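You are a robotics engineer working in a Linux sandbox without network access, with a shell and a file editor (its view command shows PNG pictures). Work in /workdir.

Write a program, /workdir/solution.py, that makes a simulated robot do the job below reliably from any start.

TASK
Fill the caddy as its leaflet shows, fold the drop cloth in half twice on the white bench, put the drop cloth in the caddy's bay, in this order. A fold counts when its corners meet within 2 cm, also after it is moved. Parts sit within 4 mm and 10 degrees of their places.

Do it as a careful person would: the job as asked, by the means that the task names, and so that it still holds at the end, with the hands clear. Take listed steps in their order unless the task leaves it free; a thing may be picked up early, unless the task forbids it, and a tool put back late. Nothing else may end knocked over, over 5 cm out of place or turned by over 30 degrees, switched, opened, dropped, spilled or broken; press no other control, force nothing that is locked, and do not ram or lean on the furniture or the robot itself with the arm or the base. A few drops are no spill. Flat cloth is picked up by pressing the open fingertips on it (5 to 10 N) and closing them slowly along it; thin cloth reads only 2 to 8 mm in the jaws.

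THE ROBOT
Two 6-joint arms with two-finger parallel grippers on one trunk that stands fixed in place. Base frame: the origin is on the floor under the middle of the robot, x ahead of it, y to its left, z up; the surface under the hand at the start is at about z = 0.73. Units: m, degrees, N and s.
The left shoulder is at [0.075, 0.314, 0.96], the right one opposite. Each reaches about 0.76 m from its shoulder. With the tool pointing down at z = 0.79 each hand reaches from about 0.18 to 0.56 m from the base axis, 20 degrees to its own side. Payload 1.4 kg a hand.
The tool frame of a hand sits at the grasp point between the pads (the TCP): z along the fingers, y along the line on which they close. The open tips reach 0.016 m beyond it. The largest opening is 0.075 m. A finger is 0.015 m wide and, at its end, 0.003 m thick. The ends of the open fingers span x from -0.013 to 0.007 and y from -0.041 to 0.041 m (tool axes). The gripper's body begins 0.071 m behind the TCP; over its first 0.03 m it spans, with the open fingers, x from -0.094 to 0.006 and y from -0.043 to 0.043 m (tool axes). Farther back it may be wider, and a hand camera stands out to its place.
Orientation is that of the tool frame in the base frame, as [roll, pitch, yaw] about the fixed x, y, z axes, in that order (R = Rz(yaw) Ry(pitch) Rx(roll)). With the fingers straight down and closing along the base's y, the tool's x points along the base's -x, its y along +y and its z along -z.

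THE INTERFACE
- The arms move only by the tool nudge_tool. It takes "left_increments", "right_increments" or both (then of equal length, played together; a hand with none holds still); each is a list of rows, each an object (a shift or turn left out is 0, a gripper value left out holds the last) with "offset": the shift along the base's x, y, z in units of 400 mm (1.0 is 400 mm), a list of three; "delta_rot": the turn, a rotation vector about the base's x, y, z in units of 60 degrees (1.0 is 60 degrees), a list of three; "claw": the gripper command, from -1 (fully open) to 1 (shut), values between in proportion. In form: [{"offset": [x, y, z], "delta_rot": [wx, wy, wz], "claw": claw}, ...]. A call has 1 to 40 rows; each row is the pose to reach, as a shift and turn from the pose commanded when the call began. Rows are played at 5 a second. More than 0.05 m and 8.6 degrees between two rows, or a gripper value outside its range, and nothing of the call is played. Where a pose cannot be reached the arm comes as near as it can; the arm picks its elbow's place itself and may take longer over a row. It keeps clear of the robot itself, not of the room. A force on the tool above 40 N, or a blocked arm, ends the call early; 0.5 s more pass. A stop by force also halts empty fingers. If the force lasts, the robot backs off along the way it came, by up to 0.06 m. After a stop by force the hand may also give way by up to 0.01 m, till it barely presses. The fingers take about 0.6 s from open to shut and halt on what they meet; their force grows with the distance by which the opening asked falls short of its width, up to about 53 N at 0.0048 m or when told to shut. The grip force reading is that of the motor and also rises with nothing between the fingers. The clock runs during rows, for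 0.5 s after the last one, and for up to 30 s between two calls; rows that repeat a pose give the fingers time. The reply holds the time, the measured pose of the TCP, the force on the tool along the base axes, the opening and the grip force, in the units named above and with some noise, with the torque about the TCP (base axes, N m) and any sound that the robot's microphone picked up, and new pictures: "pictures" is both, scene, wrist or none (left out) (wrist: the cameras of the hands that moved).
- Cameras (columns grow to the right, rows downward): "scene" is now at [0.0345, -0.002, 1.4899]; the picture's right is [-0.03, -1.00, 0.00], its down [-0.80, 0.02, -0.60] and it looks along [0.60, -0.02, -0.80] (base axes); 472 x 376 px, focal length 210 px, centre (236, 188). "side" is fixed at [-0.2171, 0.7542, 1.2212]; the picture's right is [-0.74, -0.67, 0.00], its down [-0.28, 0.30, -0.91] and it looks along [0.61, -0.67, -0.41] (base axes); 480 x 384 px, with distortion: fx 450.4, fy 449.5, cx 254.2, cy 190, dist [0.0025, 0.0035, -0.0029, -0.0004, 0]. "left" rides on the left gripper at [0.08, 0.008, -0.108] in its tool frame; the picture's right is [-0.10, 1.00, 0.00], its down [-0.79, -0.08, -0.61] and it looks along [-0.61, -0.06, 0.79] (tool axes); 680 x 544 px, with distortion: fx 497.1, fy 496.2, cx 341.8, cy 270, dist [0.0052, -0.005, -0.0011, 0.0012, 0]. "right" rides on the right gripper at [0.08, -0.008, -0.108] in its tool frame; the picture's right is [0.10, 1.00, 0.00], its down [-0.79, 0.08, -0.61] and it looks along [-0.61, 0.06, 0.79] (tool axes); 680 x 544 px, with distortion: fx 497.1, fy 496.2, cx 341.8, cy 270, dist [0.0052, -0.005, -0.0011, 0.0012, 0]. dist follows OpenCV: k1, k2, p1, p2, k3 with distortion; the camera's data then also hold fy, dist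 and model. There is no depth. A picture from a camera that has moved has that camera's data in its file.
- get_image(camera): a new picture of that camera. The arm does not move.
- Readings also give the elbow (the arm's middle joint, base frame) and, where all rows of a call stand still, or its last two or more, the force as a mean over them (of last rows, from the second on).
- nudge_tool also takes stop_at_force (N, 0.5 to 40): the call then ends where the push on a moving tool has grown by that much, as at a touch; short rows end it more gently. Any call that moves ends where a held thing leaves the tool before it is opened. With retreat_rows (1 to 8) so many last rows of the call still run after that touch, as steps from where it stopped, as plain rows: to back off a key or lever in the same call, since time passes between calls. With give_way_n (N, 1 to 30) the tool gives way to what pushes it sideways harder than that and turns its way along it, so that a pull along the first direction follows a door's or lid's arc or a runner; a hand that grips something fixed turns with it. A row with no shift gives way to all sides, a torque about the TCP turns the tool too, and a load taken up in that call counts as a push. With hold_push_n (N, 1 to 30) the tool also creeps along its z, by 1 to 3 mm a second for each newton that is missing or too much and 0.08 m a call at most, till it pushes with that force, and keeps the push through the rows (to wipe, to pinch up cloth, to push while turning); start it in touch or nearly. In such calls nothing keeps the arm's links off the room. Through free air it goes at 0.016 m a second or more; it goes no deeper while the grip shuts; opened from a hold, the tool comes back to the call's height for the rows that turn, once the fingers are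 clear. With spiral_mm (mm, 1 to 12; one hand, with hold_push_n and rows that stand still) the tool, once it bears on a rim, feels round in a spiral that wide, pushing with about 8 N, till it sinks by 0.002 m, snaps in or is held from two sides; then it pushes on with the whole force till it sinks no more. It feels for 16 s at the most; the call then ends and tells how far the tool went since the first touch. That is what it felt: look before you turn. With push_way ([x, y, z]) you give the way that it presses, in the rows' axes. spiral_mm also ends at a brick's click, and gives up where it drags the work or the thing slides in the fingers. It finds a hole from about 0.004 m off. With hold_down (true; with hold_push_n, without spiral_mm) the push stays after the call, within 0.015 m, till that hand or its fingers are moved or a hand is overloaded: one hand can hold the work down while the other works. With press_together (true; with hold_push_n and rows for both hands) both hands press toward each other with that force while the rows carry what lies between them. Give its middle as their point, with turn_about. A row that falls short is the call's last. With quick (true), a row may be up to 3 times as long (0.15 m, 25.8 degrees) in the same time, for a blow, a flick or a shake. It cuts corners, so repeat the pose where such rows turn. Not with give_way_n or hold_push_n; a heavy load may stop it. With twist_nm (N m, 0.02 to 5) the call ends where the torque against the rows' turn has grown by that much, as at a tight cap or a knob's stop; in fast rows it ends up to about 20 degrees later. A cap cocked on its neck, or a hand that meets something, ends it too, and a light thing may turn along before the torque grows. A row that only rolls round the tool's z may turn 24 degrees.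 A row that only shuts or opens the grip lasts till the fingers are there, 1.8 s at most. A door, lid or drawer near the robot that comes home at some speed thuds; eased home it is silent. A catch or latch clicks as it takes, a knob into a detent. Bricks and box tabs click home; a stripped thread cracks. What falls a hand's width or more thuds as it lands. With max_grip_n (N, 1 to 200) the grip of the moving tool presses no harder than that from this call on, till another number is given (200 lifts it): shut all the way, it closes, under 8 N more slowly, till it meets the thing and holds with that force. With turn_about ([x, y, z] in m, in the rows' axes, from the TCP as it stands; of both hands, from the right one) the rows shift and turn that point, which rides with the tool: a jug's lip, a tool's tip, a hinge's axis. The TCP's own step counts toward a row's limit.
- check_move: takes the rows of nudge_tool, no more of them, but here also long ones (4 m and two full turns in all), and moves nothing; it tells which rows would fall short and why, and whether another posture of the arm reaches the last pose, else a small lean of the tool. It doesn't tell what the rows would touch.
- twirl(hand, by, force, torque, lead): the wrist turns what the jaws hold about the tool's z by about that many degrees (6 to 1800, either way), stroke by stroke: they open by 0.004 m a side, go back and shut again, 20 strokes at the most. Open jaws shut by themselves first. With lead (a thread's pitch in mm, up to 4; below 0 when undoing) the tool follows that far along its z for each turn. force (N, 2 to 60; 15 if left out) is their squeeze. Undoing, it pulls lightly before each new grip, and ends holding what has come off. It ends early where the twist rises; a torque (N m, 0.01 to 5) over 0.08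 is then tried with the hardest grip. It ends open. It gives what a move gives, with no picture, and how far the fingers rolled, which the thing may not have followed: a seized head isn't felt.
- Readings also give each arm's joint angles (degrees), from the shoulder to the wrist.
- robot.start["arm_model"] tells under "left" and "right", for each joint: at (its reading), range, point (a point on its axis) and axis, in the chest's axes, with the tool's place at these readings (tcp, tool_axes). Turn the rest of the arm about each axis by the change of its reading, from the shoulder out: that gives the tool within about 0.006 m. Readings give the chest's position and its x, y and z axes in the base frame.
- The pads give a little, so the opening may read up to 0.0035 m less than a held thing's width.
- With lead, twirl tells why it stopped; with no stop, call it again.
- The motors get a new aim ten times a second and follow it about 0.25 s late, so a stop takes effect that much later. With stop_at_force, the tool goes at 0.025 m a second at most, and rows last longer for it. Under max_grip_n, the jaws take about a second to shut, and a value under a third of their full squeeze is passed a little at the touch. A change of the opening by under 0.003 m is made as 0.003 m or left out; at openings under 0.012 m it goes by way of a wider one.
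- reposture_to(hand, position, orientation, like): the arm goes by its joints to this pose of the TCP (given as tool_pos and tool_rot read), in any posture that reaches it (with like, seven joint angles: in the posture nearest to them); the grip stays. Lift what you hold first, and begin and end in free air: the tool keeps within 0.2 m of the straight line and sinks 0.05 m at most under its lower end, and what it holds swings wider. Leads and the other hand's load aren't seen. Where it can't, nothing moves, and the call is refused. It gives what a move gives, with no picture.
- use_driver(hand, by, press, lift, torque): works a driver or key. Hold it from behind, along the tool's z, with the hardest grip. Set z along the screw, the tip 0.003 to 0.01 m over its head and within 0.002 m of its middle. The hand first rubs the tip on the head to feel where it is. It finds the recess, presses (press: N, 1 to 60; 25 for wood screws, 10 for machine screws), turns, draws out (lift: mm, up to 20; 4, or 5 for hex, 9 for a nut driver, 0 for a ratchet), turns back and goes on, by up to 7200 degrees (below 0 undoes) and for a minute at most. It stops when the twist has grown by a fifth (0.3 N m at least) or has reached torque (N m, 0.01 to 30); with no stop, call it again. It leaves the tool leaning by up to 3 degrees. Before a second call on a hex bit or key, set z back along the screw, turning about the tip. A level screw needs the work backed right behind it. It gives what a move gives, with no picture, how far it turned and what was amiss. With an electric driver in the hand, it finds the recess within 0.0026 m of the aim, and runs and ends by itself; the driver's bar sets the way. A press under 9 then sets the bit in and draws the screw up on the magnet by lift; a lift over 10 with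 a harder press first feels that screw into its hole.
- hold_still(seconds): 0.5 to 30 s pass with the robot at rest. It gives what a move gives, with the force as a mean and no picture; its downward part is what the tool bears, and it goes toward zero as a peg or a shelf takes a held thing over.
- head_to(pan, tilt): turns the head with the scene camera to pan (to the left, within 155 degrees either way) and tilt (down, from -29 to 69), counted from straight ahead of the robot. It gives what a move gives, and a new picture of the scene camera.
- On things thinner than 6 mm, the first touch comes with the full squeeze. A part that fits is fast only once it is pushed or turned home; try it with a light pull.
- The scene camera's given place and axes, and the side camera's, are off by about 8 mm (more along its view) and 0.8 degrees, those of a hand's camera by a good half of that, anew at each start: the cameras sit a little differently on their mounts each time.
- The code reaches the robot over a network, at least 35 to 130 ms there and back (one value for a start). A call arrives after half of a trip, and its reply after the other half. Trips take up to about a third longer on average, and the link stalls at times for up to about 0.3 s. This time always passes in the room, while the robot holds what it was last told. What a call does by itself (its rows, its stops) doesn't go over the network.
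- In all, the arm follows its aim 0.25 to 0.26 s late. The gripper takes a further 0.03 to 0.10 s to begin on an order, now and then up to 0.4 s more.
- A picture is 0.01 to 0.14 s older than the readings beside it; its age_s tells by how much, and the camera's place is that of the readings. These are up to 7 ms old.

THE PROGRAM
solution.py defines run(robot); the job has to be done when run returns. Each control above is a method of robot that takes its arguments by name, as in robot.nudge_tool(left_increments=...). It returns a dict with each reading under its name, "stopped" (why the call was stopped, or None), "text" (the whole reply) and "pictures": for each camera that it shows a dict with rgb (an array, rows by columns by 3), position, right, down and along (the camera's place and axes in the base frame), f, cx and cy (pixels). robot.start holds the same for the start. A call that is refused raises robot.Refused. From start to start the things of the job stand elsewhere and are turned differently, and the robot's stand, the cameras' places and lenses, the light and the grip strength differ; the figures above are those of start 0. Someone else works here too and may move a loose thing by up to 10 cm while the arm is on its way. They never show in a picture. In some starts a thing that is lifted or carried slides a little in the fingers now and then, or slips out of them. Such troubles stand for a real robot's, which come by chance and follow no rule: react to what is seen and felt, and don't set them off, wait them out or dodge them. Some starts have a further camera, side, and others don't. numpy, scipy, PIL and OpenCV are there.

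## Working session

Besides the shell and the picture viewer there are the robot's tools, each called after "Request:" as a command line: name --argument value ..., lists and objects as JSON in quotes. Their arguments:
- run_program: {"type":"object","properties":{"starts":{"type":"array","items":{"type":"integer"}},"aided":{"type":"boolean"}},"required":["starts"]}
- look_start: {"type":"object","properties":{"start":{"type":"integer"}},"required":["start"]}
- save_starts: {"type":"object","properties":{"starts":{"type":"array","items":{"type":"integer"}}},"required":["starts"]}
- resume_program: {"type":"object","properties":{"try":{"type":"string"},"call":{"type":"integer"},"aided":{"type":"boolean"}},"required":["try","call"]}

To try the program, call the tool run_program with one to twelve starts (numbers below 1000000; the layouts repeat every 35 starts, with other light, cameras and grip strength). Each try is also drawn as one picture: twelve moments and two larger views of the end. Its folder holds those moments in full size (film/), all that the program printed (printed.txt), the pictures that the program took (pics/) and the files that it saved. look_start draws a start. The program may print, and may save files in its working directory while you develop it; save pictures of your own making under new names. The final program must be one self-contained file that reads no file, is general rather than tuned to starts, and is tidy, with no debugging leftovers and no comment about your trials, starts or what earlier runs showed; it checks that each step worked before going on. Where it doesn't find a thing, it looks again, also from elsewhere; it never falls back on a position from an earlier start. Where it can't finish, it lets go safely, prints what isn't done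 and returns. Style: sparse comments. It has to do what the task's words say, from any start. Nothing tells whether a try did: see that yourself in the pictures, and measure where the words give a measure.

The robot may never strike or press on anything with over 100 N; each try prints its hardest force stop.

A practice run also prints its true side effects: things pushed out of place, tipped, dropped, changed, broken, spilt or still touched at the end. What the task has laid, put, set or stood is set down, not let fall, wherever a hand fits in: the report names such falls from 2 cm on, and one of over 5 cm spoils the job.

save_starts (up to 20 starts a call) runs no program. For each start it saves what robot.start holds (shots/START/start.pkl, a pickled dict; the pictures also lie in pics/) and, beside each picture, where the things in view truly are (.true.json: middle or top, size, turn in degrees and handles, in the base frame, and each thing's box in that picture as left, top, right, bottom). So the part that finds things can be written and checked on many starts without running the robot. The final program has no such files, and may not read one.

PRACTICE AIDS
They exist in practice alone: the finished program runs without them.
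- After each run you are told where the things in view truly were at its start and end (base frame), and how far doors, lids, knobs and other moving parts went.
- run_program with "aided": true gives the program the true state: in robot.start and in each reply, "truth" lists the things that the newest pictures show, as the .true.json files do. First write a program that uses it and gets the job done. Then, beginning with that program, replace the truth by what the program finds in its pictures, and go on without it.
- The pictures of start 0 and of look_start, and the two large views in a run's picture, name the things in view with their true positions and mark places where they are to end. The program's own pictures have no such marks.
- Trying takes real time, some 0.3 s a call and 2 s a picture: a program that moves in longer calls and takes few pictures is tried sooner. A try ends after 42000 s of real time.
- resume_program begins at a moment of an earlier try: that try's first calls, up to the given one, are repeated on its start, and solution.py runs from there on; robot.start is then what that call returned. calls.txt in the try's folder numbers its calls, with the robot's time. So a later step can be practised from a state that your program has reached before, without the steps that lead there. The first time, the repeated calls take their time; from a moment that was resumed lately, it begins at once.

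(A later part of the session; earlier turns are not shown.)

View /tmp/s.png

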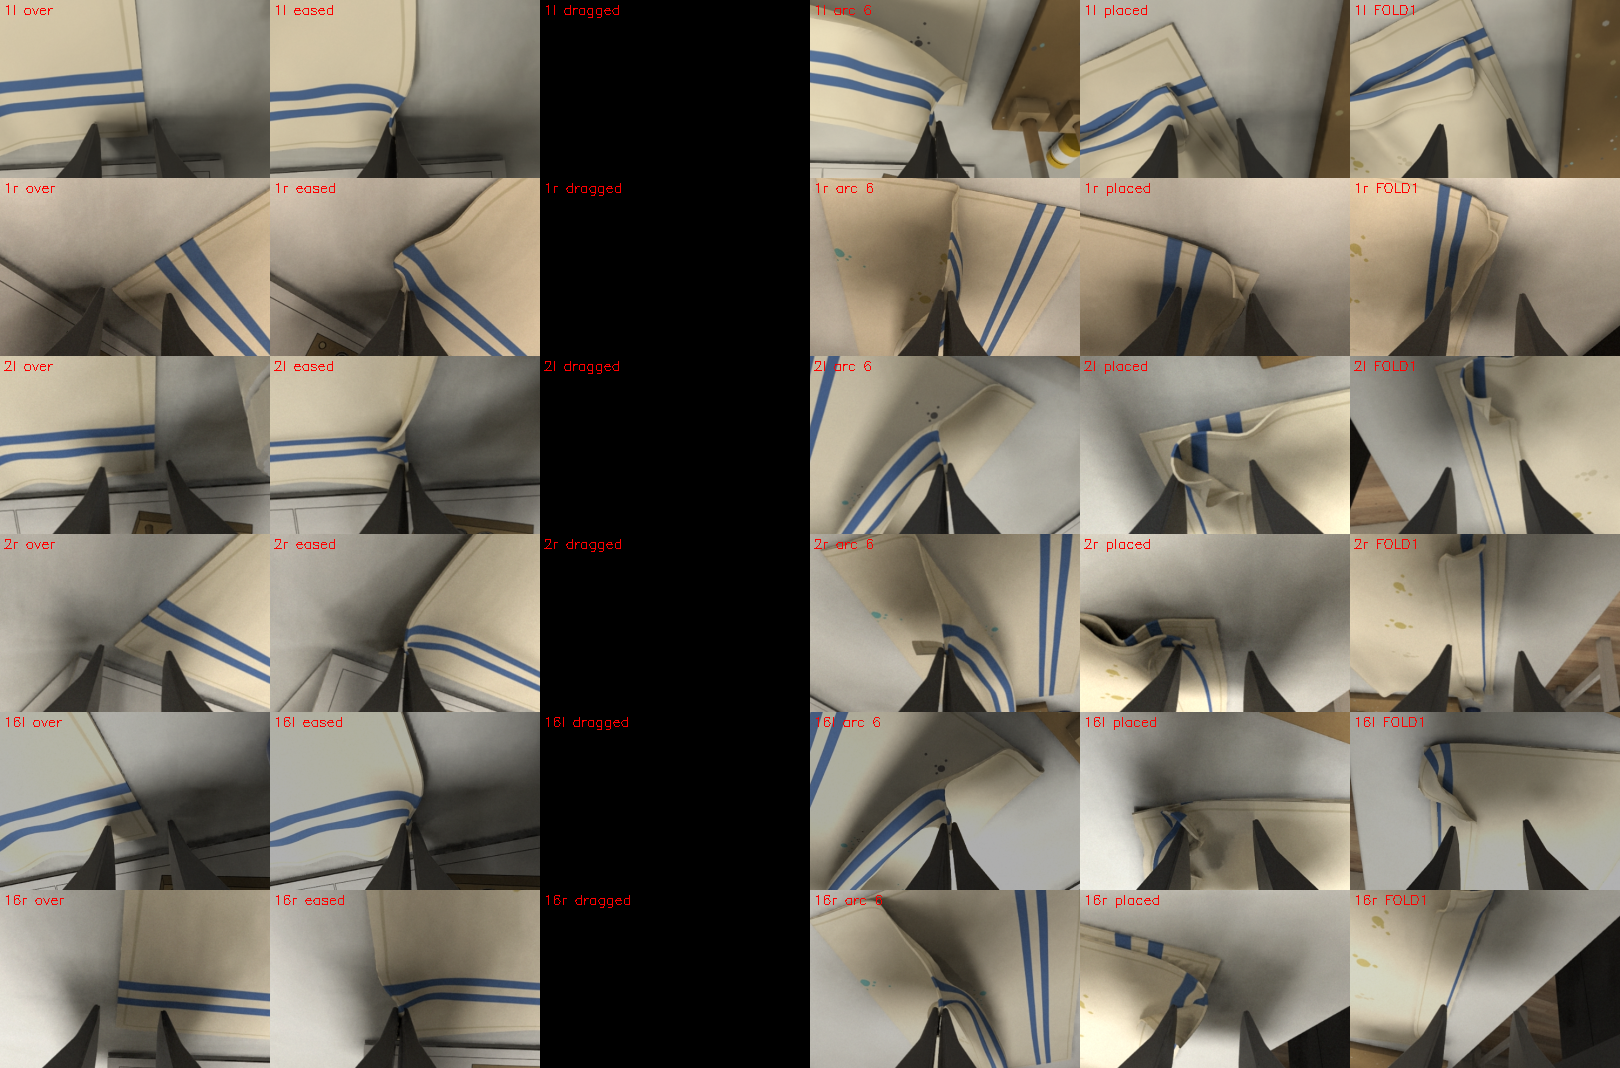

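View /tmp/s2.png

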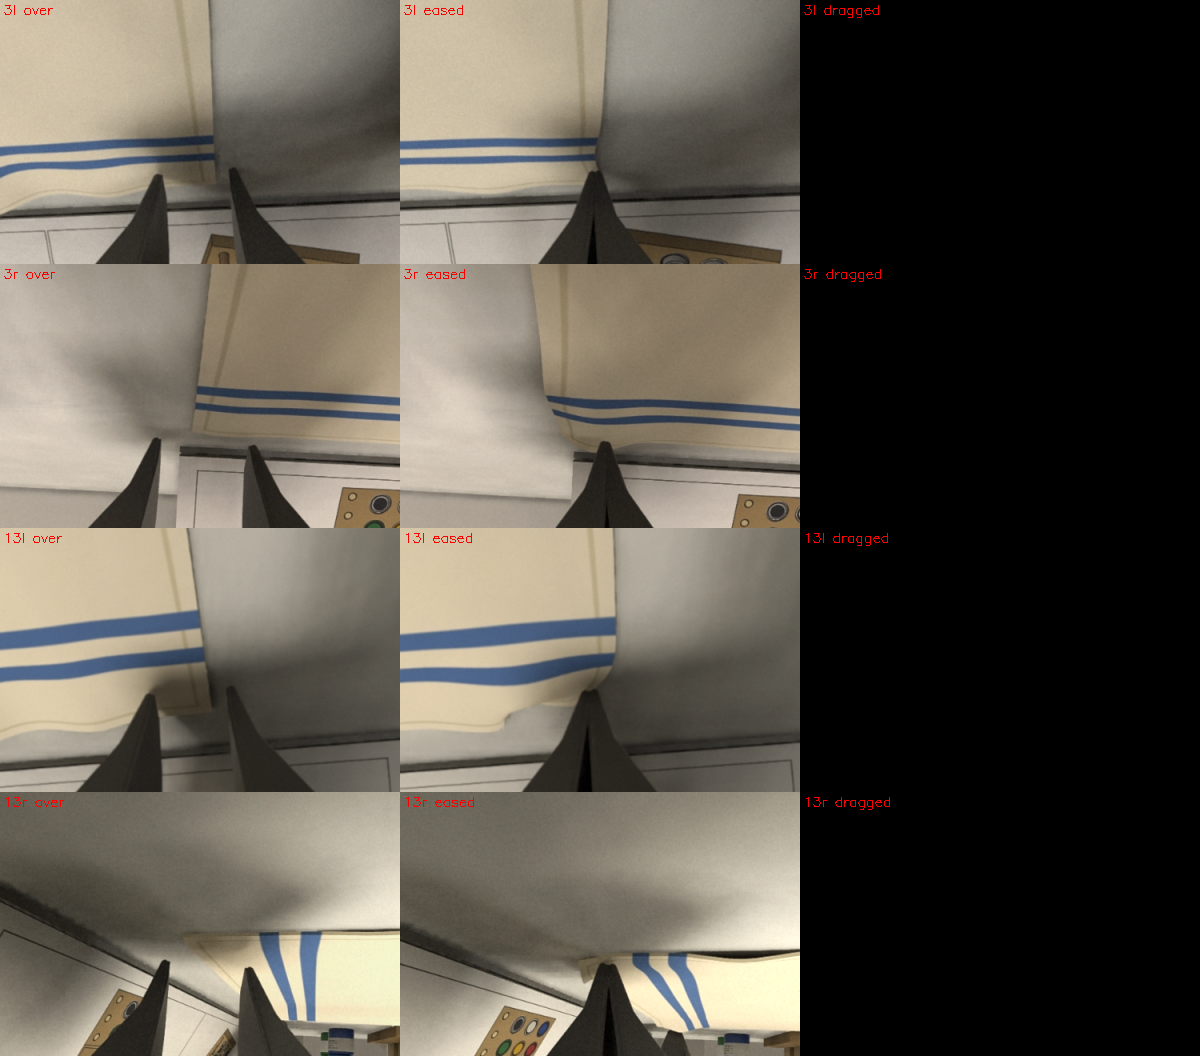

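```bash
cd /workdir; ls; wc -l src/*.py dev/*.py; cat mk.sh
```

```text
__pycache__
dev
exp
mk.sh
pics
runs
shots
solution.py
src
start0
states
tile.py
v
  102 src/a_base.py
  193 src/b_arm.py
  183 src/c_view.py
  185 src/d_marks.py
  130 src/e_world.py
  115 src/f_hands.py
   53 src/p_cloth.py
   18 dev/fake.py
   21 dev/grid.py
   51 dev/lib.py
   10 dev/mkstates.py
   57 dev/rec.py
   20 dev/sheet.py
    9 dev/show_sv.py
   25 dev/t_cal.py
   15 dev/t_sv.py
    6 dev/x1.py
   56 dev/x2.py
   78 dev/x3.py
  100 dev/x4.py
 1427 total
#!/bin/bash
# mk.sh driver : src + dev harness + experiment driver -> solution.py
cat /workdir/src/*.py /workdir/dev/rec.py /workdir/dev/$1.py > /workdir/solution.py && python -m py_compile /workdir/solution.py
```

```bash
cd /workdir; cat src/a_base.py src/b_arm.py
```

```text
"""Fill the paint caddy, fold the drop cloth twice and lay it in the caddy's bay."""
from functools import cache

import cv2
import numpy as np
from numpy import cos, pi, radians, sin
from numpy.linalg import norm
from scipy import ndimage
from scipy.optimize import least_squares
from scipy.spatial.transform import Rotation

BENCH = 0.73
EAST, NORTH, UP = np.eye(3)
OPEN = 0.075


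class Trouble(Exception):
    """A step could not be done."""


# ---------------------------------------------------------------- geometry

def turn(vector):
    return Rotation.from_rotvec(vector).as_matrix()


def turn_of(matrix):
    return Rotation.from_matrix(matrix).as_rotvec()


def about(axis, angle):
    angle = np.asarray(angle)[..., None, None]
    cross = np.cross(np.eye(3), axis)
    return np.eye(3) + sin(angle) * cross + (1 - cos(angle)) * (cross @ cross)


def unit(v):
    return v / np.maximum(norm(v, axis=-1, keepdims=True), 1e-12)


def level(angle):
    """Horizontal unit vectors."""
    return np.stack([cos(angle), sin(angle), np.zeros_like(angle)], -1)


def bearing(v):
    return np.arctan2(v[..., 1], v[..., 0])


def wrap(angle):
    return (angle + pi) % (2 * pi) - pi


def at_height(point, z):
    return np.array([point[0], point[1], z])


def hand_frame(heading, pitch):
    """Fingers down, then leaning forward by pitch towards heading."""
    return about(UP, heading) @ about(NORTH, pi - pitch)


# -------------------------------------------------------------- kinematics

SHOULDER, UPPER_ARM, FOREARM, WRIST = np.array([[0.02, 0, 0.96], [0, 0, 0.264], [0.245, 0, 0.06], [0.074, 0, 0]])
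TOOL_OFFSET = np.array([0.044, 0, 0.1663])
TOOL_AT_ZERO = about(NORTH, pi / 2)
JOINT_LOW = radians([-140, -88, -72, -88, -88, -118])
JOINT_HIGH = radians([140, 118, 85, 88, 88, 118])


def forward(base, q):
    """TCP, tool axes, and a point and an axis for each joint; for one or many postures."""
    q = np.moveaxis(q, -1, 0)
    swing = about(UP, q[0])
    upper, fore, wrist = (swing @ about(NORTH, angle) for angle in np.cumsum(q[1:4], 0))
    R = wrist @ about(UP, q[4]) @ about(EAST, q[5]) @ TOOL_AT_ZERO
    zero = np.zeros_like(R[..., 0])
    points = base + np.cumsum([zero, swing @ SHOULDER, upper @ UPPER_ARM, fore @ FOREARM, wrist @ WRIST, zero], 0)
    axes = np.array([swing[..., 2], swing[..., 1], swing[..., 1], swing[..., 1], wrist[..., 2], R[..., 2]])
    return points[5] + R @ TOOL_OFFSET, R, points, axes


def inverse(base, p, R):
    """Joint angles for one or many tool poses; the elbow bends past its limit where the arm is too short."""
    centre = p - R @ TOOL_OFFSET - base
    swing = bearing(centre)
    M = about(UP, -swing) @ R @ TOOL_AT_ZERO.T
    dip = np.arctan2(-M[..., 2, 0], M[..., 0, 0])
    r = np.hypot(centre[..., 0], centre[..., 1]) - SHOULDER[0] - WRIST[0] * cos(dip)
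    z = centre[..., 2] - SHOULDER[2] + WRIST[0] * sin(dip)
    upper, fore = norm(UPPER_ARM), norm(FOREARM)
    stretch = (r * r + z * z - upper ** 2 - fore ** 2) / (2 * upper * fore)
    bend = np.arccos(np.clip(stretch, -1, 1)) - np.sqrt(np.maximum(stretch - 1, 0))
    lift = np.arctan2(r, z) - np.arctan2(fore * sin(bend), upper + fore * cos(bend))
    elbow = bend - np.arctan2(FOREARM[0], FOREARM[2])
    return np.stack([swing, lift, elbow, dip - lift - elbow, np.arcsin(np.clip(M[..., 1, 0], -1, 1)),
                     np.arctan2(-M[..., 1, 2], M[..., 1, 1])], -1)


def margins(q):
    return np.minimum(q - JOINT_LOW, JOINT_HIGH - q)


class Arm:
    """One arm: its calibration, and commands that lead each joint by its friction lag."""

    def __init__(self, name, start):
        self.name = name
        self.side = 1 if name == 'left' else -1
        self.base = np.array([0.06, 0.3 * self.side, 0])
        self.offsets, self.shift = np.zeros(6), np.zeros(3)
        self.read(start)
        self.aim = self.q.copy()
        self.opening = OPEN
        self.lag = np.stack([np.zeros(6), radians([0.25, 1.1, 0.8, 0.6, 0.7, 0.7])], 1)
        self.lag_cov = np.tile(np.diag(radians([0.3, 0.25]) ** 2), (6, 1, 1))
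        camera = start['pictures'][name]
        p, R = forward(self.base, self.q)[:2]
        self.eye = R.T @ (camera['position'] - p), R.T @ camera_axes(camera)

    def read(self, reply):
        R = Rotation.from_euler('xyz', reply[self.name + '_tool_rot'], degrees=True).as_matrix()
        self.q = inverse(self.base, np.array(reply[self.name + '_tool_pos']), R)
        self.width = reply[self.name + '_width']
        self.force = np.array(reply[self.name + '_contact_force'])

    def pose(self, q=None):
        p, R = forward(self.base, (self.q if q is None else q) + self.offsets)[:2]
        return p + self.shift, R

    def joints(self, p, R):
        return inverse(self.base, p - self.shift, R) - self.offsets

    def slack(self, p, R):
        """How far the joints stay from their limits, in radians; negative out of reach."""
        return margins(self.joints(p, R)).min(-1)

    def raised(self, p, R, z):
        """The pose lifted to at least that height, and drawn in as far as the reach demands."""
        if z <= p[2]:
            return p, R
        points = at_height(p, z) - np.outer(np.arange(0, 0.15, 0.005), level(bearing(p - self.base)))
        return points[np.argmax(self.slack(points, R) > 0.03)], R

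    def line(self, poses, start=None):
        """Joint path along straight lines through the poses."""
        q = self.q if start is None else start
        path, (p0, R0) = [q[None]], self.pose(q)
        for p, R in poses:
            w = turn_of(R @ R0.T)
            t = np.linspace(0, 1, 2 + int(max(norm(p - p0) / 0.01, norm(w) / 0.04)))[1:, None]
            path.append(self.joints(p0 + t * (p - p0), turn(t * w) @ R0))
            p0, R0 = p, R
        return self.checked(np.vstack(path))

    def arc(self, pose, start=None):
        """Joint path that turns all joints evenly."""
        q, goal = self.q if start is None else start, self.joints(*pose)
        return self.checked(np.linspace(q, goal, 2 + int(np.abs(goal - q).max() / 0.03)))

    def checked(self, path):
        if margins(path[1:]).min() < -0.07:
            raise Trouble(f'the {self.name} hand cannot reach')
        return path

    def effort(self, path):
        """Progress along a joint path, in rows at full speed."""
        p, R = forward(self.base, path)[:2]
        shifts, turns = norm(np.diff(p, axis=0), axis=1), norm(turn_of(R[1:] @ R[:-1].mT), axis=1)
        return np.r_[0, np.cumsum(np.maximum(shifts / 0.04, turns / 0.125) + 1e-6)]

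    def lead(self, path):
        """Commands that drag the joints along the path."""
        middle, half = self.lag.T
        aims, aim, q = [], self.aim, self.q
        for goal in path:
            moving = np.abs(goal - q) > 0.08 * half + radians(0.02)
            aim = np.where(moving, goal + middle + half * np.sign(goal - q), aim)
            q = np.where(moving, goal, q)
            aims.append(np.clip(aim, JOINT_LOW, JOINT_HIGH))
        return aims

    def learn(self, before, aims):
        """Update each joint's dead band from the lag that is left after a free move."""
        middle, half = self.lag.T
        q, way = before, np.zeros(6)
        for aim in aims:
            dragged = np.clip(q, aim - middle - half, aim - middle + half)
            way = np.where(np.abs(dragged - q) > 1e-4, np.sign(dragged - q), way)
            q = dragged
        for j in np.flatnonzero(way):
            h = np.array([1, way[j]])
            travel = min(np.abs(self.q - before).max(), 0.5)
            cov = self.lag_cov[j] + np.diag(radians([0.3, 0.15]) ** 2) * (travel + 0.02)
            gain = cov @ h / (h @ cov @ h + radians(0.15) ** 2)
            self.lag[j] += gain * (self.aim[j] - self.q[j] - h @ self.lag[j])
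            self.lag_cov[j] = cov - np.outer(gain, h @ cov)
        self.lag[:, 1] = np.clip(self.lag[:, 1], radians(0.1), radians(2))
        self.lag[:, 0] = np.clip(self.lag[:, 0], *(self.aim - self.q + np.outer([-1.2, 1.2], self.lag[:, 1])))

    def forget_aim(self):
        """The robot has reset its command to about where the arm is."""
        self.aim = self.q.copy()
        self.lag[:, 0] = 0
        self.lag_cov[:] = np.diag(radians([0.6, 0.1]) ** 2)


def camera_axes(picture):
    u, _, vt = np.linalg.svd(np.c_[picture['right'], picture['down'], picture['along']])
    return u @ vt


class Body:
    """Plays joint paths on the robot."""

    def __init__(self, robot):
        self.robot = robot
        self.left, self.right = self.arms = Arm('left', robot.start), Arm('right', robot.start)
        self.reply = robot.start

    def call(self, control, **arguments):
        self.reply = getattr(self.robot, control)(**arguments)
        for arm in self.arms:
            arm.read(self.reply)
        return self.reply

    def send(self, aims, openings=None, **options):
        """One call through the commanded joint angles; steps that are too long are split."""
        poses = {arm: [forward(arm.base, q)[:2] for q in [arm.aim, *aims[arm]]] for arm in aims}
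        count = len(next(iter(aims.values())))
        widths = {arm: np.r_[arm.opening, np.broadcast_to((openings or {}).get(arm, arm.opening), count)] for arm in aims}
        rows = {arm: [] for arm in aims}
        for i in range(count):
            steps = {arm: (way[i + 1][0] - way[i][0], turn_of(way[i + 1][1] @ way[i][1].T)) for arm, way in poses.items()}
            parts = 1 + int(max(max(norm(d) / 0.049, norm(w) / 0.147) for d, w in steps.values()))
            for arm, (d, w) in steps.items():
                p, R = poses[arm][i]
                rows[arm] += [(p + t * d, turn(t * w) @ R, widths[arm][i + 1]) for t in np.arange(1, parts + 1) / parts]
        origin = {arm: poses[arm][0] for arm in aims}
        total = len(next(iter(rows.values())))
        for first in range(0, total, 40):
            arguments = dict(options)
            if first + 40 < total:
                arguments.pop('pictures', None)
            for arm in aims:
                p0, R0 = origin[arm]
                arguments[arm.name + '_increments'] = [
                    {'offset': ((p - p0) / 0.4).tolist(), 'delta_rot': (turn_of(R @ R0.T) * 3 / pi).tolist(),
                     'claw': float(np.clip(1 - 2 * width / OPEN, -1, 1))} for p, R, width in rows[arm][first:first + 40]]
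                origin[arm] = rows[arm][first:first + 40][-1][:2]
            reply = self.call('nudge_tool', **arguments)
            short = [arm for arm in aims if reply['stopped'] or f'{arm.name} hand out of reach' in reply['text']]
            for arm in aims:
                arm.aim, arm.opening = aims[arm][-1], widths[arm][-1]
            for arm in short:
                arm.forget_aim()
            if short:
                return False
        return True

    def move(self, paths, speed=1.0, openings=None, free=True, rest=0, **options):
        """Run joint paths together, easing in and out. False if the robot stopped short."""
        efforts = {arm: arm.effort(path) for arm, path in paths.items()}
        length = max(effort[-1] for effort in efforts.values()) / speed
        pace = [1.0]
        while sum(pace) < length:
            i = np.arange(len(pace) + 1)
            pace = np.minimum(1, np.minimum(0.5 * (i + 1), 0.25 * 2.0 ** i[::-1]))
        t = np.r_[np.cumsum(pace) / sum(pace), np.ones(rest)]
        before = {arm: arm.q for arm in paths}
        aims = {arm: arm.lead(np.stack([np.interp(t * efforts[arm][-1], efforts[arm], joint) for joint in path.T], 1))
                for arm, path in paths.items()}
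        done = self.send(aims, openings, **options)
        if done and free:
            for arm in paths:
                arm.learn(before[arm], aims[arm])
        return done

    def reach(self, goals, within=0.002, tries=3, speed=0.5, **options):
        """Straight to the goal poses, then correct what is left."""
        for _ in range(tries):
            if not self.move({arm: arm.line([pose]) for arm, pose in goals.items()}, speed, **options):
                return False
            goals = {arm: (p, R) for arm, (p, R) in goals.items()
                     if norm(arm.pose()[0] - p) > within or norm(turn_of(arm.pose()[1] @ R.T)) > 10 * within}
            if not goals:
                break
        return True

    def grip(self, openings, rows=1, **options):
        """Change the openings evenly over some rows while the arms stand still."""
        ramps = {arm: np.linspace(min(arm.opening, arm.width) if width < arm.width else arm.width, width, rows + 1)[1:]
                 for arm, width in openings.items()}
        return self.send({arm: [arm.aim] * rows for arm in openings}, ramps, **options)
```

```bash
cd /workdir; cat src/c_view.py src/d_marks.py
```

```text
# ------------------------------------------------------------------ vision

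# Outline of a finger in the hand camera's view: x, y beyond the pad's face, z (tool axes).
FINGER = np.array([[6.6, 23.6, -52], [6.6, 7.55, -13.6], [6.5, 2.7, 14.3], [5.9, 0, 13.7],
                   [-4.4, 0, 13.7], [-17, 0, -0.4], [-56.6, 2.7, -43.9]]) / 1000


def finger_outlines(width):
    return [(FINGER + [0, width / 2, 0]) * [1, side, 1] for side in (1, -1)]


class Edges:
    """Contour samples: points, tangents, and the colour step from left to right of each."""

    def __init__(self, points, tangents, step):
        self.points = np.reshape(points, (-1, 3))
        self.tangents = np.broadcast_to(tangents, self.points.shape)
        self.steps = np.broadcast_to(np.asarray(step, float), self.points.shape)

    @staticmethod
    def join(parts):
        return Edges(*(np.vstack([getattr(e, name) for e in parts]) for name in ('points', 'tangents', 'steps')))

    @staticmethod
    def line(a, b, count, step):
        a, b = np.array(a, float), np.array(b, float)
        return Edges(a + np.outer((np.arange(count) + 1) / (count + 1), b - a), unit(b - a), step)

    @staticmethod
    def circle(centre, radius, count, step):
        a = np.arange(count) * 2 * pi / count
        return Edges(centre + radius * level(a), level(a + pi / 2), step)

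    def moved(self, p, R):
        return Edges(self.points @ R.T + p, self.tangents @ R.T, self.steps)

    def __getitem__(self, index):
        return Edges(self.points[index], self.tangents[index], self.steps[index])


class View:
    """An undistorted picture with the pose of its camera."""

    def __init__(self, picture, arm=None, q=None):
        self.focal = np.array([picture['f'], picture.get('fy', picture['f'])])
        self.centre = np.array([picture['cx'], picture['cy']], float)
        lens = np.vstack([np.c_[np.diag(self.focal), self.centre], [0, 0, 1]])
        rgb = cv2.undistort(np.asarray(picture['rgb']), lens, np.array(picture.get('dist', np.zeros(5)), float))
        self.image = cv2.GaussianBlur(rgb.astype(np.float32), (0, 0), 0.7)
        self.hidden = np.ones(rgb.shape[:2], np.uint8)
        self.hidden[4:-4, 4:-4] = 0
        self.p, self.R = np.array(picture['position'], float), camera_axes(picture)
        self.arm, self.blurs = arm, {}
        if arm:
            self.q, self.width, self.play = arm.q if q is None else q, arm.width, np.zeros(6)
            self.place()

    def tool(self):
        return self.arm.pose(self.q + self.play)

    def place(self):
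        p, R = self.tool()
        self.p, self.R = p + R @ self.arm.eye[0], R @ self.arm.eye[1]

    def hide_gripper(self):
        p, R = self.tool()
        self.hidden[430:] = 1
        for outline in finger_outlines(self.width):
            uv = self.project(np.vstack([outline, outline[0] - [0.04, 0, 0]]) @ R.T + p)
            polygon = [uv.round().astype(np.int32)]
            cv2.fillPoly(self.hidden, polygon, 1)
            cv2.polylines(self.hidden, polygon, True, 1, 7)
        return self

    def project(self, points):
        c = (points - self.p) @ self.R
        return c[..., :2] / np.maximum(c[..., 2:], 1e-3) * self.focal + self.centre

    def ray(self, uv):
        xy = (np.asarray(uv) - self.centre) / self.focal
        return np.concatenate([xy, np.ones_like(xy[..., :1])], -1) @ self.R.T

    def on_plane(self, uv, z):
        ray = self.ray(uv)
        return self.p + ray * (z - self.p[2]) / np.minimum(ray[..., 2:], -1e-3)

    def sample(self, uv, image=None):
        """Picture values at pixel positions, and whether these can be seen."""
        at = np.clip(uv, -9, 9999).astype(np.float32).reshape(-1, uv.shape[-2], 2)
        values = cv2.remap(self.image if image is None else image, at, None, cv2.INTER_LINEAR)
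        seen = cv2.remap(self.hidden, at, None, cv2.INTER_NEAREST, borderValue=1) == 0
        return values.reshape(uv.shape[:-1] + values.shape[2:]), seen.reshape(uv.shape[:-1])

    def normals(self, edges):
        uv = self.project(edges.points)
        along = unit(self.project(edges.points + 1e-4 * edges.tangents) - uv)
        return uv, along[:, ::-1] * [-1, 1]

    def match(self, edges, reach):
        """The strongest fitting colour step near each sample: pixel, normal, found, visible."""
        uv, normal = self.normals(edges)
        s = np.arange(-reach - 1.5, reach + 1.6, 0.5)
        colours, seen = self.sample(uv[:, None] + normal[:, None] * s[:, None])
        profile = np.einsum('nsc,nc->ns', colours, unit(edges.steps))
        slope = (profile[:, 4:] - profile[:, :-4]) * (seen[:, 4:] & seen[:, :-4])
        s = s[2:-2]
        size = norm(edges.steps, axis=1)[:, None]
        peaks = (slope[:, 1:-1] >= slope[:, :-2]) & (slope[:, 1:-1] > slope[:, 2:])
        merit = np.minimum(slope, 0.3 * size) * (1 - 0.5 * (s / s[-1]) ** 2) + 0.05 * slope
        k = 1 + (merit[:, 1:-1] * peaks).argmax(1)
        i = np.arange(len(k))
        a, b, c = slope[i, k - 1], slope[i, k], slope[i, k + 1]
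        offset = s[k] + 0.25 * np.clip((a - c) / np.minimum(a - 2 * b + c, -1e-6), -2, 2)
        visible = seen[:, seen.shape[1] // 2]
        found = visible & peaks[i, k - 1] & (b > np.maximum(0.1 * size[:, 0], 2.5)) & seen[i, k] & seen[i, k + 4]
        return uv + normal * offset[:, None], normal, found, visible

    def misfit(self, points, pixels, normal):
        """Distances from matched edges in pixels, and their gradients by the points."""
        c = (points - self.p) @ self.R
        scaled = normal * self.focal / c[:, 2:]
        gradient = np.c_[scaled, -(scaled * c[:, :2]).sum(1) / c[:, 2]] @ self.R.T
        return ((self.project(points) - pixels) * normal).sum(1), gradient

    def contrast(self, uv, normal, steps, gap):
        """How well each colour step shows between two points gap pixels to either side; 0 where hidden."""
        if gap not in self.blurs:
            self.blurs[gap] = cv2.GaussianBlur(self.image, (0, 0), gap / 2)
        (a, left), (b, right) = (self.sample(uv + side * gap * normal, self.blurs[gap]) for side in (-1, 1))
        weights = (steps / (0.5 * (steps ** 2).sum(-1, keepdims=True))).astype(np.float32)
        return np.clip(np.einsum('...c,...c', b - a, weights), -0.5, 1) * (left & right)

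    def support(self, edges, shifts, gap):
        """How many samples of the contour show when it is shifted in space."""
        return self.contrast(self.project(edges.points + shifts[:, None]), self.normals(edges)[1], edges.steps, gap).sum(1)


def grid(reach, step):
    """Level offsets on a square grid."""
    x = np.arange(-int(reach / step), int(reach / step) + 1) * step
    return np.stack([*np.meshgrid(x, x), np.zeros((len(x), len(x)))], -1).reshape(-1, 3)


def twist_jacobian(points, gradient, centre):
    """Derivatives by a turn about centre and by a shift of the points."""
    return np.c_[np.cross(points - centre, gradient), gradient]


def robust_step(residual, jacobian, scale, state, spread):
    """One Gauss-Newton step with Cauchy weights and a Gaussian prior round zero."""
    weight = 1 / (1 + (residual / scale) ** 2) / (2 * scale) ** 2
    normal = jacobian.T @ (jacobian * weight[:, None]) + np.diag(1 / spread ** 2)
    return -np.linalg.solve(normal, jacobian.T @ (weight * residual) + state / spread ** 2)


def fit_camera(view, edges, reaches, turn_spread, shift_spread):
    """Move the camera till the edges fit. Gives the numbers of fitting and of visible samples."""
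    state, spread = np.zeros(6), np.repeat([turn_spread, shift_spread], 3)
    for reach in reaches:
        pixels, normal, found, visible = view.match(edges, reach)
        for _ in range(3):
            residual, gradient = view.misfit(edges.points[found], pixels[found], normal[found])
            step = robust_step(residual, -twist_jacobian(edges.points[found], gradient, view.p), reach / 4, state, spread)
            state += step
            view.R, view.p = turn(step[:3]) @ view.R, view.p + step[3:]
    return (np.abs(residual) < 1).sum(), visible.sum()


def calibrate_eye(arm, pictures):
    """Find the hand camera's mount from the outline of the open fingers."""
    view = View(pictures[0])
    view.image = np.sort([View(picture).image for picture in pictures], 0)[-2]
    view.hidden[436:] = 1
    view.p, view.R = arm.eye
    parts = []
    for side, outline in zip((1, -1), finger_outlines(arm.width)):
        parts += [Edges.line(a, b, count, [50 * side] * 3) for a, b, count in zip(outline, outline[1:], (14, 8, 3, 4, 8, 12))]
    fitting, visible = fit_camera(view, Edges.join(parts), (30, 20, 12, 8, 5, 3, 2, 2), 0.007, 0.005)
    if fitting > 0.6 * visible:
        arm.eye = view.p, view.R
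    return fitting > 0.6 * visible


# --------------------------------------------------- caddy, board and cloth

PAINTS = {'red': (170, 40, 35), 'yellow': (215, 170, 40), 'green': (45, 115, 55),
          'blue': (45, 65, 135), 'white': (225, 220, 200), 'black': (45, 42, 38)}
WHITE, WOOD, BROWN, SHADE, CREAM, STRIPE = np.array(
    [(195, 190, 175), (205, 170, 100), (135, 97, 55), (70, 52, 28), (225, 210, 165), (85, 115, 145)], float)


def box_outline(eye, low, high, step, spacing=0.012):
    """Level edges of the outline of a box, as seen from eye."""
    corners = np.array([[low[0], low[1]], [high[0], low[1]], [high[0], high[1]], [low[0], high[1]]])
    parts = []
    for a, b in zip(corners, np.roll(corners, -1, 0)):
        z = low[2] if (eye[:2] - a) @ [b[1] - a[1], a[0] - b[0]] > 0 else high[2]
        parts.append(Edges.line([*a, z], [*b, z], int(norm(b - a) / spacing), step))
    return parts


class Landmark:
    """Something of known shape that lies flat on the bench at x, y and yaw."""

    def __init__(self, place):
        self.place = np.array(place, float)
        self.prior = self.place.copy()

    @property
    def frame(self):
        return at_height(self.place, BENCH), about(UP, self.place[2])

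    def world(self, local):
        p, R = self.frame
        return np.asarray(local) @ R.T + p

    def local(self, points):
        p, R = self.frame
        return (points - p) @ R

    def edges(self, view):
        return self.shape(self.local(view.p)).moved(*self.frame)


class Caddy(Landmark):
    TOP, RIM, FLOOR = 0.024, 0.036, 0.006
    HOLES = {colour: (-0.075 + 0.052 * (i % 3), -0.107 - 0.052 * (i // 3), 0.024) for i, colour in enumerate(PAINTS)}
    HOLES.update({i: (0.083, -0.095 - 0.038 * i, 0.024) for i in range(3)})

    def shape(self, eye):
        parts = [Edges.circle(hole, 0.0195, 20, WOOD - PAINTS[name]) if name in PAINTS else
                 Edges.circle(hole, 0.007, 8, WOOD - SHADE) for name, hole in self.HOLES.items()]
        block = box_outline(eye, (-0.104, -0.188, 0), (0.104, -0.078, self.TOP), WHITE - 0.85 * WOOD)
        bay = box_outline(eye, (-0.105, -0.078, 0), (0.105, 0.188, self.RIM), WHITE - 0.85 * WOOD)
        return Edges.join(parts + block[:2] + block[3:] + bay[1:])


class Board(Landmark):
    TOP, BLOCKS = 0.012, (-0.052, 0, 0.052)

    def shape(self, eye):
        parts = box_outline(eye, (-0.075, -0.145, 0), (0.075, 0.145, self.TOP), WHITE - BROWN, 0.01)
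        for x in self.BLOCKS:
            parts += box_outline(eye, (x - 0.015, 0.0905, 0.03), (x + 0.015, 0.1205, 0.03), (-30, -28, -20), 0.009)
        return Edges.join(parts)


class Sheet(Landmark):
    """The cloth while it lies open."""
    HALF = np.array([0.1995, 0.1472])

    def shape(self, eye):
        x, y = self.HALF
        far = eye[2] > 0.6
        parts = box_outline(eye, (-x, -y, 0.001), (x, y, 0.001), (-20, 0, 20), 0.03 if far else 0.015)
        stripes = [(0.0276, 0.048)] if far else [(0.0276, 0.034), (0.0416, 0.048)]
        step = (60, 35, -10) if far else CREAM - STRIPE
        for outer, inner in stripes:
            for low, high in ((x - inner, x - outer), (outer - x, inner - x)):
                sides = box_outline(eye, (low, -y, 0.0015), (high, y, 0.0015), step, 0.01 if far else 0.024)
                ends = [Edges([(low + high) / 2, end * y, 0.0015], -end * EAST, step) for end in (-1, 1)]
                parts += sides + ends * 3
        return Edges.join(parts)


def sweep(mark, views, reach, step, yaws, gap):
    """For each yaw the best score and place on a grid round the landmark, best first."""
    shifts, places = grid(reach, step), []
    for yaw in yaws:
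        trial = type(mark)(mark.place + [0, 0, yaw])
        score = sum(view.support(trial.edges(view), shifts, gap) for view in views)
        places.append((score.max(), type(mark)(trial.place + shifts[score.argmax()])))
    return sorted(places, key=lambda found: -found[0])


def find_landmark(guess, view, yaws):
    """Search the head camera's picture. Gives the landmark and the share of its outline that fits."""
    rough = sweep(guess, [view], 0.21, 0.01, yaws, 2.5)[:6]
    score, mark = max((sweep(mark, [view], 0.015, 0.003, radians(np.arange(-4, 5)), 1.5)[0] for _, mark in rough),
                      key=lambda found: found[0])
    return mark, score / len(mark.edges(view).points)


def adjust(sightings, arms, landmarks, scale):
    """Fit the arms' calibrations and the landmarks' places to all matched edges together."""
    views = list({id(s[0]): s[0] for s in sightings}.values())
    blocks = [(arm, 'offsets', radians([3] * 6)) for arm in arms] + [(arm, 'shift', [0.012] * 3) for arm in arms]
    blocks += [(mark, 'place', [0.015, 0.015, 0.03]) for mark in landmarks]
    blocks += [(view, 'play', radians([0.15] * 6)) for view in views]
    spread = np.concatenate([block[2] for block in blocks])
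    ends = np.cumsum([len(block[2]) for block in blocks])
    at = {(id(owner), name): slice(end - len(size), end) for (owner, name, size), end in zip(blocks, ends)}
    for _ in range(3):
        residuals, jacobians = [], []
        for view, mark, local, pixels, normal in sightings:
            points = mark.world(local)
            residual, gradient = view.misfit(points, pixels, normal)
            _, _, origins, axes = forward(view.arm.base, view.q + view.play + view.arm.offsets)
            by_joint = np.stack([-np.cross(points - view.arm.shift - o, gradient) @ a for o, a in zip(origins, axes)], 1)
            J = np.zeros((len(points), len(spread)))
            J[:, at[id(view.arm), 'offsets']] = J[:, at[id(view), 'play']] = by_joint
            J[:, at[id(view.arm), 'shift']] = -gradient
            J[:, at[id(mark), 'place']] = twist_jacobian(points, gradient, mark.frame[0])[:, [3, 4, 2]]
            residuals.append(residual)
            jacobians.append(J)
        state = np.concatenate([getattr(owner, name) - (owner.prior if name == 'place' else 0) for owner, name, _ in blocks])
        step = robust_step(np.concatenate(residuals), np.vstack(jacobians), scale, state, spread)
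        for owner, name, _ in blocks:
            setattr(owner, name, getattr(owner, name) + step[at[id(owner), name]])
        for view in views:
            view.place()


def lock_on(view, mark, reach):
    """Turn the camera to where the landmark is in its picture. Gives the number of fitting samples."""
    view.place()
    edges, p, R = mark.edges(view), view.p, view.R
    shifts, results = grid(reach, 5)[:, :2], []
    for roll in (0, -0.05, 0.05) if reach > 40 else (0,):
        view.p, view.R = p, R @ about(UP, roll)
        uv, normal = view.normals(edges)
        shift = shifts[view.contrast(uv + shifts[:, None], normal, edges.steps, 6).sum(1).argmax()] / view.focal
        view.R = view.R @ turn([shift[1], -shift[0], 0])
        results.append((*fit_camera(view, edges, (12, 8, 5, 3, 2), 0.015, 0.006), view.p, view.R))
    fitting, visible, view.p, view.R = max(results, key=lambda result: result[0])
    return fitting if fitting > max(0.45 * visible, 30) else 0


def calibrate_arm(arm, views, mark):
    """Lock on from several seed pictures; keep the calibration that explains the most. Gives that number."""
    def restore(offsets, shift, place, plays):
        arm.offsets, arm.shift, mark.place = offsets, shift, place
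        for view, view.play in zip(views, plays):
            view.place()

    def state():
        return arm.offsets, arm.shift, mark.place, [view.play for view in views]

    blank, results = state(), [(0, state())]
    strength = {view: lock_on(view, mark, 90) for view in views}
    order = sorted(views, key=lambda view: -strength[view])
    for seed in order[:4]:
        restore(*blank)
        sightings = []
        for view in [seed] + [view for view in order if view is not seed]:
            if lock_on(view, mark, 35 if sightings else 90):
                sightings += sight(view, [mark])
                adjust(sightings, [arm], [mark], 1.0)
                restore(*state())
        for reach in (5, 3) if sightings else ():
            adjust([s for view in views for s in sight(view, [mark], reach)] or sightings, [arm], [mark], reach / 4)
        results.append((sum(len(s[2]) for view in views for s in sight(view, [mark], 1.5)), state()))
    count, best = max(results, key=lambda result: result[0])
    restore(*best)
    return count


def sight(view, marks, reach=2):
    sightings = []
    for mark in marks:
        edges = mark.edges(view)
        pixels, normal, found, _ = view.match(edges, reach)
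        found &= norm(edges.points - view.p, axis=1) < 0.6
        if found.sum() > 10:
            sightings.append((view, mark, mark.local(edges.points[found]), pixels[found], normal[found]))
    return sightings
```

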